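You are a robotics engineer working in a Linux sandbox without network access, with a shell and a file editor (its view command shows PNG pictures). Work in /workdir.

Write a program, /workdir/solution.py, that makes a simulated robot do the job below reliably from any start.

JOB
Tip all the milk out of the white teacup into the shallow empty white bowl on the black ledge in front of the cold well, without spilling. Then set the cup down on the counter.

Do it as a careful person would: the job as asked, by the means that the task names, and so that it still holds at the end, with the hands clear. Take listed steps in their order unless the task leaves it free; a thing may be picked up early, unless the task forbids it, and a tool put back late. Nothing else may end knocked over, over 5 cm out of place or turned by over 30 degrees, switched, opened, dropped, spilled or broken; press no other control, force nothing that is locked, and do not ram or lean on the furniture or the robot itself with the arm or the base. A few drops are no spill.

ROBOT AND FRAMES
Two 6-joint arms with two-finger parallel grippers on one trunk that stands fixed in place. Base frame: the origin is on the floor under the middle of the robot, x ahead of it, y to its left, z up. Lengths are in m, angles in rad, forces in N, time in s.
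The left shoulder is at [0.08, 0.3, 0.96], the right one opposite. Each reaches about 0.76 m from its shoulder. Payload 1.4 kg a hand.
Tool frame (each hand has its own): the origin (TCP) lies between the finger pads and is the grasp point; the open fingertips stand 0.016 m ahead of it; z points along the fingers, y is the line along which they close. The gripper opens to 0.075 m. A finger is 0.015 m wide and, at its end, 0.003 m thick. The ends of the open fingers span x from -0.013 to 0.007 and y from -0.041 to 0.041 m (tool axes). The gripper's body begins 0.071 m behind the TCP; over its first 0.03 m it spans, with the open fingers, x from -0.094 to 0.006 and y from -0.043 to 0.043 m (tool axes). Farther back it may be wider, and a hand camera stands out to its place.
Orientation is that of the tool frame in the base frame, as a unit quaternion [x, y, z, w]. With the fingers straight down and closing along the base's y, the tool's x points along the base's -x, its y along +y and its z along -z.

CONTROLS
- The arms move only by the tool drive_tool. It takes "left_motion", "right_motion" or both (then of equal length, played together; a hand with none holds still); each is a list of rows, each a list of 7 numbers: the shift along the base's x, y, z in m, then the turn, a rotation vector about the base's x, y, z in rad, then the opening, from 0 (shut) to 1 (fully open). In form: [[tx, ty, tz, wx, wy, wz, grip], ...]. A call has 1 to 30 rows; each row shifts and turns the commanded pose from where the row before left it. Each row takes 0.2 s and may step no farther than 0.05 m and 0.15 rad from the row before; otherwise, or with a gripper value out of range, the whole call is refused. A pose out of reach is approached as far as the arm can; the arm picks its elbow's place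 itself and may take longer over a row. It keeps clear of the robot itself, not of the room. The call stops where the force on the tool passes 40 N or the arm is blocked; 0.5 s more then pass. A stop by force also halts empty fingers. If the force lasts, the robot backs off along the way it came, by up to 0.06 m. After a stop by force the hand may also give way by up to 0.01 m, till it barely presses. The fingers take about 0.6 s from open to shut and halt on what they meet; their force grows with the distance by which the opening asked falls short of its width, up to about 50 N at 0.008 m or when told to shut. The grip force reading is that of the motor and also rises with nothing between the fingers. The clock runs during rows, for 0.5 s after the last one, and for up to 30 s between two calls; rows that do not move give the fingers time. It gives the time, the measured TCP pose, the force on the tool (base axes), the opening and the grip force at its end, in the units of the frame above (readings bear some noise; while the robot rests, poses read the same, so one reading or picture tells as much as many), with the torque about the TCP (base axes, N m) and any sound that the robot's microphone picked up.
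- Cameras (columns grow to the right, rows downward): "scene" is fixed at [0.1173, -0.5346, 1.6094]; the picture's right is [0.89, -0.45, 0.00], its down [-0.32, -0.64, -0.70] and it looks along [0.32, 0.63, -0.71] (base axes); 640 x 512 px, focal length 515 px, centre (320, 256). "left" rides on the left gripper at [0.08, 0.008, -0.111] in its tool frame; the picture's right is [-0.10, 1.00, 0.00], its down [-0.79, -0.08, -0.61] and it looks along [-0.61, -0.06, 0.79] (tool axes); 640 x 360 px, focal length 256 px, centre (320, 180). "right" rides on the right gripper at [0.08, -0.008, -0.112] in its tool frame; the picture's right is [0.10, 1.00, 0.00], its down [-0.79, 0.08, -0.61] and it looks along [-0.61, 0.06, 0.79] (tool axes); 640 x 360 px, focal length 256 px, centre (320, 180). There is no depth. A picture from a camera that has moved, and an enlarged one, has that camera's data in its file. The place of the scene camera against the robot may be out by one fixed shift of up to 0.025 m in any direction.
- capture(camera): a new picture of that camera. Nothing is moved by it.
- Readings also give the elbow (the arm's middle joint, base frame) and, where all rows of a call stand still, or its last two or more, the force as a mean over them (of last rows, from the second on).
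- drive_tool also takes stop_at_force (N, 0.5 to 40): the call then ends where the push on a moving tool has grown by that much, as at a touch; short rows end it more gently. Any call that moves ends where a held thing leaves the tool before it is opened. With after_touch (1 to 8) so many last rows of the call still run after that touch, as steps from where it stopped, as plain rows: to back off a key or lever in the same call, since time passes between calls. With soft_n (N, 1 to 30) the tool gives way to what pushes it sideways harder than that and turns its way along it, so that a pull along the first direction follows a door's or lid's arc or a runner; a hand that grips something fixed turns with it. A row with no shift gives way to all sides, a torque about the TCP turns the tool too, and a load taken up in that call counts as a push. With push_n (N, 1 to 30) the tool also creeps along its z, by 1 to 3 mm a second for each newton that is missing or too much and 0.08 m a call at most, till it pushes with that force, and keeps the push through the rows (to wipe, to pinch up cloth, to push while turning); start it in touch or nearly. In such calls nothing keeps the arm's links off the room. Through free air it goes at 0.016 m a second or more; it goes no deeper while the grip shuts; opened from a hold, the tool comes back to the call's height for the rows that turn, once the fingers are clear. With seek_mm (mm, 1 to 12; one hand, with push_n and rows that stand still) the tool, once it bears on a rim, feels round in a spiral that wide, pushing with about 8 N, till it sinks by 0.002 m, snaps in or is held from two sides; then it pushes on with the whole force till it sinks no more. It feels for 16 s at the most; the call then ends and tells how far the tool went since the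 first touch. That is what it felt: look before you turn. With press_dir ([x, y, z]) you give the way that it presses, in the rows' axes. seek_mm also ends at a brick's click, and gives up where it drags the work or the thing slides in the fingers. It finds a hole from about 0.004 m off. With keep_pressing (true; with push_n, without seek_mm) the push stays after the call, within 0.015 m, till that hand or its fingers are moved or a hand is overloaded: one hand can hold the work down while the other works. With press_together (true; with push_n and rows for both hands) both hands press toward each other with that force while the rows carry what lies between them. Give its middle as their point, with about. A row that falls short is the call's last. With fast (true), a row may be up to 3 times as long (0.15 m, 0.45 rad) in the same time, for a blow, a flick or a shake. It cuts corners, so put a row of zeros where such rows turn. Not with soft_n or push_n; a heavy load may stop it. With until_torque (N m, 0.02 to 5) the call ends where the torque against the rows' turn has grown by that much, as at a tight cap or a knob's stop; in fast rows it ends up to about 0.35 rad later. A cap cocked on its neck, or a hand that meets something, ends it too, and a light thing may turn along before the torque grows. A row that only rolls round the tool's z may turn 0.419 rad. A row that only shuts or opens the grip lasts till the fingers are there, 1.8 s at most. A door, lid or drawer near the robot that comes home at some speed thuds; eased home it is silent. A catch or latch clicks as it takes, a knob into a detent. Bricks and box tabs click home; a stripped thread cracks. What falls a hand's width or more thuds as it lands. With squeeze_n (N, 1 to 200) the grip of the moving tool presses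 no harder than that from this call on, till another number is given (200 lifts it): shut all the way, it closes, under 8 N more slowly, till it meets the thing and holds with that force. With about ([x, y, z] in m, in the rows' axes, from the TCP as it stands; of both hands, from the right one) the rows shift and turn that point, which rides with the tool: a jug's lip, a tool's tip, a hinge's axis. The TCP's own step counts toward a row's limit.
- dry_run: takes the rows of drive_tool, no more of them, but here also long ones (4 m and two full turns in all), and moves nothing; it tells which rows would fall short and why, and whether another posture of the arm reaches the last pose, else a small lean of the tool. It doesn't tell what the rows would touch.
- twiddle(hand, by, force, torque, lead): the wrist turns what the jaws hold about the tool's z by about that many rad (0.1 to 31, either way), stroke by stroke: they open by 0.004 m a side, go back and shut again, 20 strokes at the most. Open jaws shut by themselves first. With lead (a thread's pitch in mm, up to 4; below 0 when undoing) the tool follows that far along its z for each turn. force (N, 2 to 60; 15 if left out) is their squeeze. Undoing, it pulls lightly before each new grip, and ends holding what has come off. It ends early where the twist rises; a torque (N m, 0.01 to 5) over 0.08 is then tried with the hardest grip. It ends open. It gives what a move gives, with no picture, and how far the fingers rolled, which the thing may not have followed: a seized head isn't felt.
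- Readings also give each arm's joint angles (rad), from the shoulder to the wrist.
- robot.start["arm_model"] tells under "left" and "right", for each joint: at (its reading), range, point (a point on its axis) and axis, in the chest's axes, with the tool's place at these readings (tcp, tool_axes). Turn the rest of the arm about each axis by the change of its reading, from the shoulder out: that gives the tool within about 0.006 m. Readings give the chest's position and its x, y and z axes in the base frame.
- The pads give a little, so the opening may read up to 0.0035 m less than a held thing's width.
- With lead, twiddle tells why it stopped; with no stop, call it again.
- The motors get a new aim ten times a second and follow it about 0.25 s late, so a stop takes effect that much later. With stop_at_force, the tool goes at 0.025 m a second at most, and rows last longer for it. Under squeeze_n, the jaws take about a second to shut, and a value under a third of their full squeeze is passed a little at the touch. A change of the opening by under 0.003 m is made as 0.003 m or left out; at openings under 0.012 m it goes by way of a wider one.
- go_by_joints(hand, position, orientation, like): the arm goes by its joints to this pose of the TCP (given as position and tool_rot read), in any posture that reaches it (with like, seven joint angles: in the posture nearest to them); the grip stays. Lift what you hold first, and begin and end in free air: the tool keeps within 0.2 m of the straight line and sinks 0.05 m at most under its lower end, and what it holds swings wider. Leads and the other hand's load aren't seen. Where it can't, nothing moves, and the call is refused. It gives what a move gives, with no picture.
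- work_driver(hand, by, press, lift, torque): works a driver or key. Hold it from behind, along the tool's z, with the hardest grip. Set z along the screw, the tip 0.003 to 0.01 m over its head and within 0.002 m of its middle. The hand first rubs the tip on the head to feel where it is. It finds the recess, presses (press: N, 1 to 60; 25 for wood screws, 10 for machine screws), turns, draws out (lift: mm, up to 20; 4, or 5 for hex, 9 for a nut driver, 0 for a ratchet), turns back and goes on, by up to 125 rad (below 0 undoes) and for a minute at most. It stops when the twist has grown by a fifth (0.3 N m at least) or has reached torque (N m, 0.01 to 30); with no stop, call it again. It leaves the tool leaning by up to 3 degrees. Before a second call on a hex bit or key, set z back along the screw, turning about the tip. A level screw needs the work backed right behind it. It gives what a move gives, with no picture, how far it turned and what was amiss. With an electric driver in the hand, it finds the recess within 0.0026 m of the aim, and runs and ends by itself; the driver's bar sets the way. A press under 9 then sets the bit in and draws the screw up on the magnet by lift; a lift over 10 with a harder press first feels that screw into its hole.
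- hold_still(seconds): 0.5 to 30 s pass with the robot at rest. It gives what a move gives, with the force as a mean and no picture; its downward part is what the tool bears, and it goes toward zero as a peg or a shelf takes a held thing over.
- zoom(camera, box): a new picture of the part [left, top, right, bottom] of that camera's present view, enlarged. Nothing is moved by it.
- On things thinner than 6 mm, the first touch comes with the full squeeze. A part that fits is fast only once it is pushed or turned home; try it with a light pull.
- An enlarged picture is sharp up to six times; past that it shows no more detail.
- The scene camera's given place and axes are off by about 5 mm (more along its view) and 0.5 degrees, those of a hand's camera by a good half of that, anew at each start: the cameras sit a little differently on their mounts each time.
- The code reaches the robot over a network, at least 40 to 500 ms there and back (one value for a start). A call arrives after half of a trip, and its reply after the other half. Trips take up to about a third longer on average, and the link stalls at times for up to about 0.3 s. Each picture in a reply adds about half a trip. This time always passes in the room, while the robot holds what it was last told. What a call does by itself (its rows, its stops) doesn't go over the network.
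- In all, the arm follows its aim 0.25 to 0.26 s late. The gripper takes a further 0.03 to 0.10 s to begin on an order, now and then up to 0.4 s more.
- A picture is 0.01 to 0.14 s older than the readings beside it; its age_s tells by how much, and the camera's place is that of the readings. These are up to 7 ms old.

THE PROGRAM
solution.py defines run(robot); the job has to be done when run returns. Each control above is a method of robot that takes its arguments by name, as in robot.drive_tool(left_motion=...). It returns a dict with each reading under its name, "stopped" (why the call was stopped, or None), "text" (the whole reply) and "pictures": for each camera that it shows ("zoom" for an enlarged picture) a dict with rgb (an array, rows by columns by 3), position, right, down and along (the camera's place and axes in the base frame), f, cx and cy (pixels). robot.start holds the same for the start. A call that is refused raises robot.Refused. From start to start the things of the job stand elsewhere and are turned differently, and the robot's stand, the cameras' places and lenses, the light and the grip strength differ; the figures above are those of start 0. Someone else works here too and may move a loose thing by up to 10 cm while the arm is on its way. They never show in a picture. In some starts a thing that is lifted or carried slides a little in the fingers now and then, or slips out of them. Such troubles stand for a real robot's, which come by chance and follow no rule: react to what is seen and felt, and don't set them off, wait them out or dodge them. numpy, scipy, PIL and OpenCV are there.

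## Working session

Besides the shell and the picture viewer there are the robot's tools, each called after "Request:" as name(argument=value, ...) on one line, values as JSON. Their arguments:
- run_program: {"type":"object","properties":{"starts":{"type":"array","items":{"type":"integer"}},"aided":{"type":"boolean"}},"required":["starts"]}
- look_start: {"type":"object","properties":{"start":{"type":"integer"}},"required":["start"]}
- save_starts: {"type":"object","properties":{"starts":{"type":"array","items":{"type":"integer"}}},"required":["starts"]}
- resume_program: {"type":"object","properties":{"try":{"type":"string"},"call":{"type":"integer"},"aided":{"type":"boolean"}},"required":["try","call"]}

Start 0 reads:
time_s: 0.0
left_position: [0.3056, 0.3031, 0.8844]
left_tool_rot: [-0.002, 1.0, 0.004, 0.0]
left_wrist_force: [0.0, -0.1, 0.2]
left_ft_torque: [-0.04, 0.04, 0.0]
left_opening: 0.0751
left_grip_force: 0.0
left_joint angles: [-0.007, 0.138, 0.0, 2.066, 0.937, 1.578, -0.003]
left_elbow: [0.1161, 0.3002, 1.2209]
right_position: [0.3055, -0.2986, 0.8836]
right_tool_rot: [-0.004, 1.0, 0.003, 0.0]
right_wrist_force: [-1.5, 0.0, 0.3]
right_ft_torque: [0.02, 0.01, 0.01]
right_opening: 0.0751
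right_grip_force: 0.1
right_joint angles: [0.003, 0.14, 0.0, 2.066, 0.934, 1.564, -0.003]
right_elbow: [0.1169, -0.3, 1.2211]
chest position: [0.0002, -0.0001, 0.9599]
chest axes: [[1.0, 0.0, 0.0], [0.0, 1.0, 0.0], [0.0, 0.0, 1.0]]
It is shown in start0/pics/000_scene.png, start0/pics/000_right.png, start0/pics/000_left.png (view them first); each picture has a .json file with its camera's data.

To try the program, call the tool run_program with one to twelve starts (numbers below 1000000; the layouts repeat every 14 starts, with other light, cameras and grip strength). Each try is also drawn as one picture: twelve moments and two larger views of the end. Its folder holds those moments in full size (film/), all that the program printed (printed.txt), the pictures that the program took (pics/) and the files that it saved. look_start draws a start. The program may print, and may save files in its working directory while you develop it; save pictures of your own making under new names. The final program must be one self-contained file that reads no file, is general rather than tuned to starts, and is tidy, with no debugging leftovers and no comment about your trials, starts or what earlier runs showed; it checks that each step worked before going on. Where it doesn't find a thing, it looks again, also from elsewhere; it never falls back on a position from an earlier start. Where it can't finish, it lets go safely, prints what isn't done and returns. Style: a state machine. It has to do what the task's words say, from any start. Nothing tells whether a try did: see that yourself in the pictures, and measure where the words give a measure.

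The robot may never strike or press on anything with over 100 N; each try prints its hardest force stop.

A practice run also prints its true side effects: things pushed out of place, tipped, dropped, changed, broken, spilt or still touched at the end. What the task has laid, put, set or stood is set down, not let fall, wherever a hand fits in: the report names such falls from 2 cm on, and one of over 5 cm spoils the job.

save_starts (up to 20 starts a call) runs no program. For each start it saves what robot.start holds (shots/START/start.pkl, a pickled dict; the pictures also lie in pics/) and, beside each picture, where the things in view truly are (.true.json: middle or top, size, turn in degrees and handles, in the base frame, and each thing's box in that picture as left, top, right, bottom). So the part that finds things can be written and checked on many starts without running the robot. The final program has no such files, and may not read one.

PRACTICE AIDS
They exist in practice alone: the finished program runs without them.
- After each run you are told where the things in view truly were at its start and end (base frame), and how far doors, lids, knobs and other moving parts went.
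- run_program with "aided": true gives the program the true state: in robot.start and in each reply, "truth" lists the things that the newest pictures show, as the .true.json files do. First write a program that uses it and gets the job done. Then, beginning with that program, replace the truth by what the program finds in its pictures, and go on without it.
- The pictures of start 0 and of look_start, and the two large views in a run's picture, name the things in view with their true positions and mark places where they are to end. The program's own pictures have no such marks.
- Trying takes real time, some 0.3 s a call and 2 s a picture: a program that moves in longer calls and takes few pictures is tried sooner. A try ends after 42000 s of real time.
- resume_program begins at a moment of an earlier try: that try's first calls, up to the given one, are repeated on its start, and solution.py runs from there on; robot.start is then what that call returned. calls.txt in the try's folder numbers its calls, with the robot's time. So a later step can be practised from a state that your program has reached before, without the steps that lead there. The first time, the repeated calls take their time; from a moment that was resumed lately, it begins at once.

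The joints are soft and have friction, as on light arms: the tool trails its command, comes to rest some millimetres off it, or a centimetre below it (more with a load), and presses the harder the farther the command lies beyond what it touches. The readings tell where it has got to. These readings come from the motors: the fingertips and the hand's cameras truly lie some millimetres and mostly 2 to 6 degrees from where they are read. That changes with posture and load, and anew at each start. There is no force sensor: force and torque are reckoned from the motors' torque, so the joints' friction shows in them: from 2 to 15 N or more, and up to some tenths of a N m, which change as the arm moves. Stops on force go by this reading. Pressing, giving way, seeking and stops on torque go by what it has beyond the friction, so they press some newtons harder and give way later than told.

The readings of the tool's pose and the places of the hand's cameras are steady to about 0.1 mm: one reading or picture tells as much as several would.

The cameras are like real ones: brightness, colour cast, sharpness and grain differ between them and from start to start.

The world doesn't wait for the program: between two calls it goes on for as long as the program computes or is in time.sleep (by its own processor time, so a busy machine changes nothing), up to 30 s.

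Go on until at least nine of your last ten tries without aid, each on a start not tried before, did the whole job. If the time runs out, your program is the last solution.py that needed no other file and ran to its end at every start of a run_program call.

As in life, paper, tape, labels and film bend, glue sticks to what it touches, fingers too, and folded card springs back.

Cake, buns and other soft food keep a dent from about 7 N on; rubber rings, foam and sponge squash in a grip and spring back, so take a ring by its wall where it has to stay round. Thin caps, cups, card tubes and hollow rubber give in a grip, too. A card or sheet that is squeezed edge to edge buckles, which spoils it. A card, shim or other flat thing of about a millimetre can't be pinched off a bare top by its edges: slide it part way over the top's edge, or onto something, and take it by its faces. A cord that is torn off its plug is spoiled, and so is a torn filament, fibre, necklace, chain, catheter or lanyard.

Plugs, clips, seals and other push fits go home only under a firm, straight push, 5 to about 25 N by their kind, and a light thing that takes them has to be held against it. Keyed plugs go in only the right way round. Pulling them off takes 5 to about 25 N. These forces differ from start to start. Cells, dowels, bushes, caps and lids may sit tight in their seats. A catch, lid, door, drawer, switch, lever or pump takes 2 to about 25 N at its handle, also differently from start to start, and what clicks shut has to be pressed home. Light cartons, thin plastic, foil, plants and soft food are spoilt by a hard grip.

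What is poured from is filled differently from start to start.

```bash
cd /workdir; ls -laR . | head -50; cat start0/pics/*.json; nproc; python3 -V
```

```text
.:
total 16
drwxr-xr-x  4 agent agent 4096 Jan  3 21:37 .
drwxr-xr-x 22 root  root  4096 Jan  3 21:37 ..
drwxr-xr-x  2 agent agent 4096 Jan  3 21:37 pics
drwxr-xr-x  3 agent agent 4096 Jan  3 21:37 start0

./pics:
total 8
drwxr-xr-x 2 agent agent 4096 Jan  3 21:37 .
drwxr-xr-x 4 agent agent 4096 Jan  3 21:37 ..

./start0:
total 12
drwxr-xr-x 3 agent agent 4096 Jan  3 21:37 .
drwxr-xr-x 4 agent agent 4096 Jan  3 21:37 ..
drwxr-xr-x 2 agent agent 4096 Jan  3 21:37 pics

./start0/pics:
total 1220
drwxr-xr-x 2 agent agent   4096 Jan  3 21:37 .
drwxr-xr-x 3 agent agent   4096 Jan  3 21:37 ..
-rw-r--r-- 1 agent agent    198 Jan  1  1970 000_left.json
-rw-r--r-- 1 agent agent 357778 Jan  1  1970 000_left.png
-rw-r--r-- 1 agent agent    199 Jan  1  1970 000_right.json
-rw-r--r-- 1 agent agent 314104 Jan  1  1970 000_right.png
-rw-r--r-- 1 agent agent    198 Jan  1  1970 000_scene.json
-rw-r--r-- 1 agent agent 552790 Jan  1  1970 000_scene.png
{"position": [0.2242, 0.3099, 0.9961], "right": [0.0957, 0.9954, 0.0067], "down": [0.7861, -0.0797, 0.613], "along": [0.6107, -0.0533, -0.7901], "f": 255.8, "cx": 320.0, "cy": 180.0, "age_s": 0.022}{"position": [0.2257, -0.3076, 0.9949], "right": [-0.1034, 0.9946, 0.0064], "down": [0.7856, 0.0777, 0.6138], "along": [0.6101, 0.0685, -0.7894], "f": 255.8, "cx": 320.0, "cy": 180.0, "age_s": 0.041}{"position": [0.1173, -0.5346, 1.6094], "right": [0.8922, -0.4517, 0.0], "down": [-0.3216, -0.6352, -0.7022], "along": [0.3172, 0.6265, -0.712], "f": 515.4, "cx": 320.0, "cy": 256.0, "age_s": 0.021}2
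Python 3.13.15
```

View /workdir/start0/pics/000_scene.png

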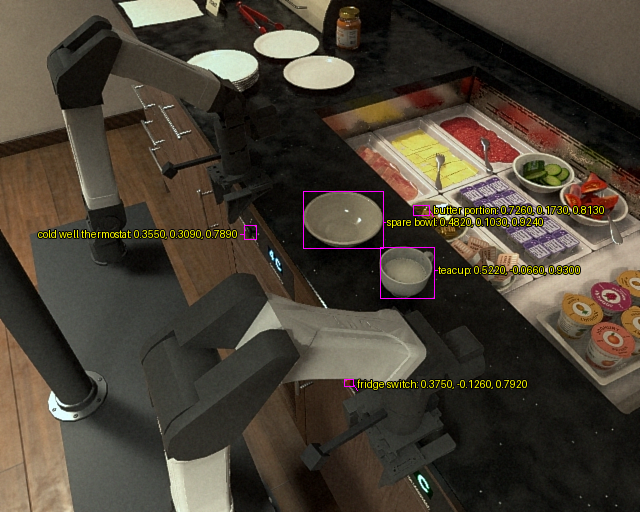

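View /workdir/start0/pics/000_right.png

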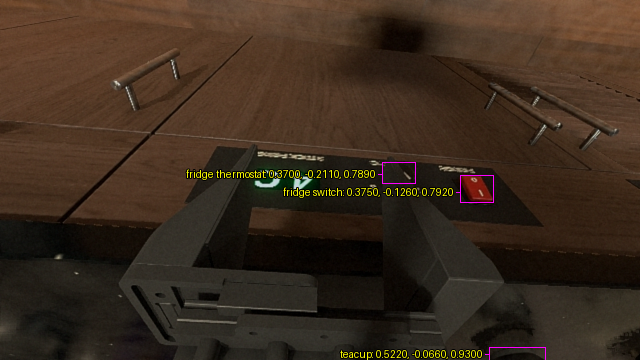

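View /workdir/start0/pics/000_left.png

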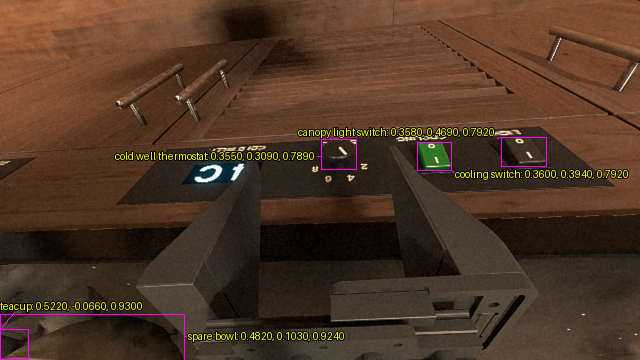

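Request:
save_starts(starts=[0,1,2,3,4,5,6,7,8,9,10,11,12,13,14,15,16,17,18,19])

```text
shots/0: start.pkl, pics/000_scene.true.json, pics/000_right.true.json, pics/000_left.true.json
shots/1: start.pkl, pics/000_scene.true.json, pics/000_right.true.json, pics/000_left.true.json
shots/2: start.pkl, pics/000_scene.true.json, pics/000_right.true.json, pics/000_left.true.json
shots/3: start.pkl, pics/000_scene.true.json, pics/000_right.true.json, pics/000_left.true.json
shots/4: start.pkl, pics/000_scene.true.json, pics/000_right.true.json, pics/000_left.true.json
shots/5: start.pkl, pics/000_scene.true.json, pics/000_right.true.json, pics/000_left.true.json
shots/6: start.pkl, pics/000_scene.true.json, pics/000_right.true.json, pics/000_left.true.json
shots/7: start.pkl, pics/000_scene.true.json, pics/000_right.true.json, pics/000_left.true.json
shots/8: start.pkl, pics/000_scene.true.json, pics/000_right.true.json, pics/000_left.true.json
shots/9: start.pkl, pics/000_scene.true.json, pics/000_right.true.json, pics/000_left.true.json
shots/10: start.pkl, pics/000_scene.true.json, pics/000_right.true.json, pics/000_left.true.json
shots/11: start.pkl, pics/000_scene.true.json, pics/000_right.true.json, pics/000_left.true.json
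shots/12: start.pkl, pics/000_scene.true.json, pics/000_right.true.json, pics/000_left.true.json
shots/13: start.pkl, pics/000_scene.true.json, pics/000_right.true.json, pics/000_left.true.json
shots/14: start.pkl, pics/000_scene.true.json, pics/000_right.true.json, pics/000_left.true.json
shots/15: start.pkl, pics/000_scene.true.json, pics/000_right.true.json, pics/000_left.true.json
shots/16: start.pkl, pics/000_scene.true.json, pics/000_right.true.json, pics/000_left.true.json
shots/17: start.pkl, pics/000_scene.true.json, pics/000_right.true.json, pics/000_left.true.json
shots/18: start.pkl, pics/000_scene.true.json, pics/000_right.true.json, pics/000_left.true.json
shots/19: start.pkl, pics/000_scene.true.json, pics/000_right.true.json, pics/000_left.true.json
```

```bash
cd /workdir; ls shots/0 shots/0/pics; cat shots/0/pics/000_scene.true.json; echo; python3 -c "
import pickle
d=pickle.load(open('shots/0/start.pkl','rb'))
for k,v in d.items():
    if k=='pictures':
        for c,p in v.items(): print(c,{a:(b if a!='rgb' else b.shape) for a,b in p.items()})
    else: print(k,':',v)
"; pip list 2>/dev/null
```

```text
shots/0:
pics
start.pkl

shots/0/pics:
000_left.json
000_left.png
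000_left.true.json
000_right.json
000_right.png
000_right.true.json
000_scene.json
000_scene.png
000_scene.true.json
{"time_s": 0.0, "things": [{"name": "teacup", "centre": [0.522, -0.066, 0.93], "size": [0.112, 0.086, 0.062], "yaw": 11.0, "tilt": 0, "foot_top_z": [0.899, 0.961], "handles": [[0.573, -0.056, 0.94]], "box": [380, 247, 434, 298]}, {"name": "spare bowl", "centre": [0.482, 0.103, 0.924], "size": [0.147, 0.145, 0.05], "yaw": 119.0, "tilt": 0, "foot_top_z": [0.899, 0.949], "box": [303, 191, 383, 248]}, {"name": "cold well thermostat", "centre": [0.355, 0.309, 0.789], "handles": [[0.352, 0.309, 0.789]], "moves": "turns", "axis": [1.0, 0.03, 0.0], "pivot": [0.368, 0.309, 0.789], "now": -25.0, "shut_open": [-75.0, 75.0], "box": [244, 225, 256, 239]}, {"name": "cooling switch", "centre": [0.36, 0.394, 0.792], "moves": "turns", "axis": [-0.03, 1.0, 0.0], "pivot": [0.363, 0.394, 0.791], "now": 10.0, "shut_open": [-10.0, 10.0]}, {"name": "fridge thermostat", "centre": [0.37, -0.211, 0.789], "handles": [[0.366, -0.211, 0.789]], "moves": "turns", "axis": [1.0, 0.03, 0.0], "pivot": [0.382, -0.211, 0.789], "now": -25.0, "shut_open": [-75.0, 75.0]}, {"name": "canopy light switch", "centre": [0.358, 0.469, 0.792], "moves": "turns", "axis": [-0.03, 1.0, 0.0], "pivot": [0.361, 0.469, 0.791], "now": 10.0, "shut_open": [-10.0, 10.0]}, {"name": "fridge switch", "centre": [0.375, -0.126, 0.792], "moves": "turns", "axis": [-0.03, 1.0, 0.0], "pivot": [0.378, -0.126, 0.791], "now": 10.0, "shut_open": [-10.0, 10.0], "box": [344, 379, 353, 386]}, {"name": "butter portion", "centre": [0.726, 0.173, 0.813], "size": [0.038, 0.029, 0.01], "yaw": 111.0, "tilt": 28, "foot_top_z": [0.797, 0.828], "box": [413, 205, 429, 215]}]}
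stopped : None
text : time_s: 0.0
left_position: [0.3056, 0.3031, 0.8844]
left_tool_rot: [-0.002, 1.0, 0.004, 0.0]
left_wrist_force: [0.0, -0.1, 0.2]
left_ft_torque: [-0.04, 0.04, 0.0]
left_opening: 0.0751
left_grip_force: 0.0
left_joint angles: [-0.007, 0.138, 0.0, 2.066, 0.937, 1.578, -0.003]
left_elbow: [0.1161, 0.3002, 1.2209]
right_position: [0.3055, -0.2986, 0.8836]
right_tool_rot: [-0.004, 1.0, 0.003, 0.0]
right_wrist_force: [-1.5, 0.0, 0.3]
right_ft_torque: [0.02, 0.01, 0.01]
right_opening: 0.0751
right_grip_force: 0.1
right_joint angles: [0.003, 0.14, 0.0, 2.066, 0.934, 1.564, -0.003]
right_elbow: [0.1169, -0.3, 1.2211]
chest position: [0.0002, -0.0001, 0.9599]
chest axes: [[1.0, 0.0, 0.0], [0.0, 1.0, 0.0], [0.0, 0.0, 1.0]]
time_s : 0.0
left_position : [0.3056, 0.3031, 0.8844]
left_tool_rot : [-0.002, 1.0, 0.004, 0.0]
left_wrist_force : [0.0, -0.1, 0.2]
left_ft_torque : [-0.04, 0.04, 0.0]
left_opening : 0.0751
left_grip_force : 0.0
left_joint angles : [-0.007, 0.138, 0.0, 2.066, 0.937, 1.578, -0.003]
left_elbow : [0.1161, 0.3002, 1.2209]
right_position : [0.3055, -0.2986, 0.8836]
right_tool_rot : [-0.004, 1.0, 0.003, 0.0]
right_wrist_force : [-1.5, 0.0, 0.3]
right_ft_torque : [0.02, 0.01, 0.01]
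right_opening : 0.0751
right_grip_force : 0.1
right_joint angles : [0.003, 0.14, 0.0, 2.066, 0.934, 1.564, -0.003]
right_elbow : [0.1169, -0.3, 1.2211]
chest position : [0.0002, -0.0001, 0.9599]
chest axes : [[1.0, 0.0, 0.0], [0.0, 1.0, 0.0], [0.0, 0.0, 1.0]]
scene {'position': array([ 0.1173, -0.5346,  1.6094]), 'right': array([ 0.8922, -0.4517,  0.    ]), 'down': array([-0.3216, -0.6352, -0.7022]), 'along': array([ 0.3172,  0.6265, -0.712 ]), 'f': 515.4, 'cx': 320.0, 'cy': 256.0, 'age_s': 0.021, 'rgb': (512, 640, 3)}
right {'position': array([ 0.2257, -0.3076,  0.9949]), 'right': array([-0.1034,  0.9946,  0.0064]), 'down': array([0.7856, 0.0777, 0.6138]), 'along': array([ 0.6101,  0.0685, -0.7894]), 'f': 255.8, 'cx': 320.0, 'cy': 180.0, 'age_s': 0.041, 'rgb': (360, 640, 3)}
left {'position': array([0.2242, 0.3099, 0.9961]), 'right': array([0.0957, 0.9954, 0.0067]), 'down': array([ 0.7861, -0.0797,  0.613 ]), 'along': array([ 0.6107, -0.0533, -0.7901]), 'f': 255.8, 'cx': 320.0, 'cy': 180.0, 'age_s': 0.022, 'rgb': (360, 640, 3)}
arm_model : {'left': {'at': [-0.00716, 0.1384, 0.0, 2.06577, 0.93689, 1.57708, -0.00419], 'range': [[-2.58309, 3.01942], [-1.53589, 2.05949], [0.0, 0.0], [0.03491, 3.05433], [-1.53589, 1.53589], [0.03491, 3.10669], [-2.05949, 2.05949]], 'point': [[0.06, 0.3, -0.0409], [0.08, 0.3001, 0.0], [0.08, 0.3001, 0.0], [0.1164, 0.3004, 0.2615], [0.3494, 0.3021, 0.1648], [0.3889, 0.3024, 0.0908], [0.3495, 0.3023, 0.0555]], 'axis': [[0.0, 0.0, -1.0], [-0.0072, 1.0, 0.0], [0.0, 0.0, 0.0], [-0.0072, 1.0, 0.0], [-0.0072, 1.0, 0.0], [1.0, 0.0072, 0.0004], [-0.0004, -0.0062, 1.0]], 'slides': [False, False, False, False, False, False, False], 'tcp': [0.3055, 0.303, -0.0755], 'tool_axes': [[-1.0, -0.003, -0.0004], [-0.003, 1.0, 0.0062], [0.0004, 0.0062, -1.0]]}, 'right':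 {'at': [0.00314, 0.13998, 0.0, 2.06699, 0.93445, 1.56469, -0.00401], 'range': [[-2.58309, 3.01942], [-1.53589, 2.05949], [0.0, 0.0], [0.03491, 3.05433], [-1.53589, 1.53589], [0.03491, 3.10669], [-2.05949, 2.05949]], 'point': [[0.06, -0.3, -0.0409], [0.08, -0.2999, 0.0], [0.08, -0.2999, 0.0], [0.1168, -0.2998, 0.2614], [0.3495, -0.2991, 0.1642], [0.3891, -0.299, 0.0902], [0.3496, -0.2989, 0.0549]], 'axis': [[0.0, 0.0, 1.0], [-0.0031, 1.0, 0.0], [0.0, 0.0, 0.0], [-0.0031, 1.0, 0.0], [-0.0031, 1.0, 0.0], [-1.0, -0.0031, -0.0003], [0.0003, 0.0061, -1.0]], 'slides': [False, False, False, False, False, False, False], 'tcp': [0.3056, -0.2984, -0.0762], 'tool_axes': [[-1.0, -0.0072, -0.0003], [-0.0072, 1.0, 0.0061], [0.0003, 0.0061, -1.0]]}}
```

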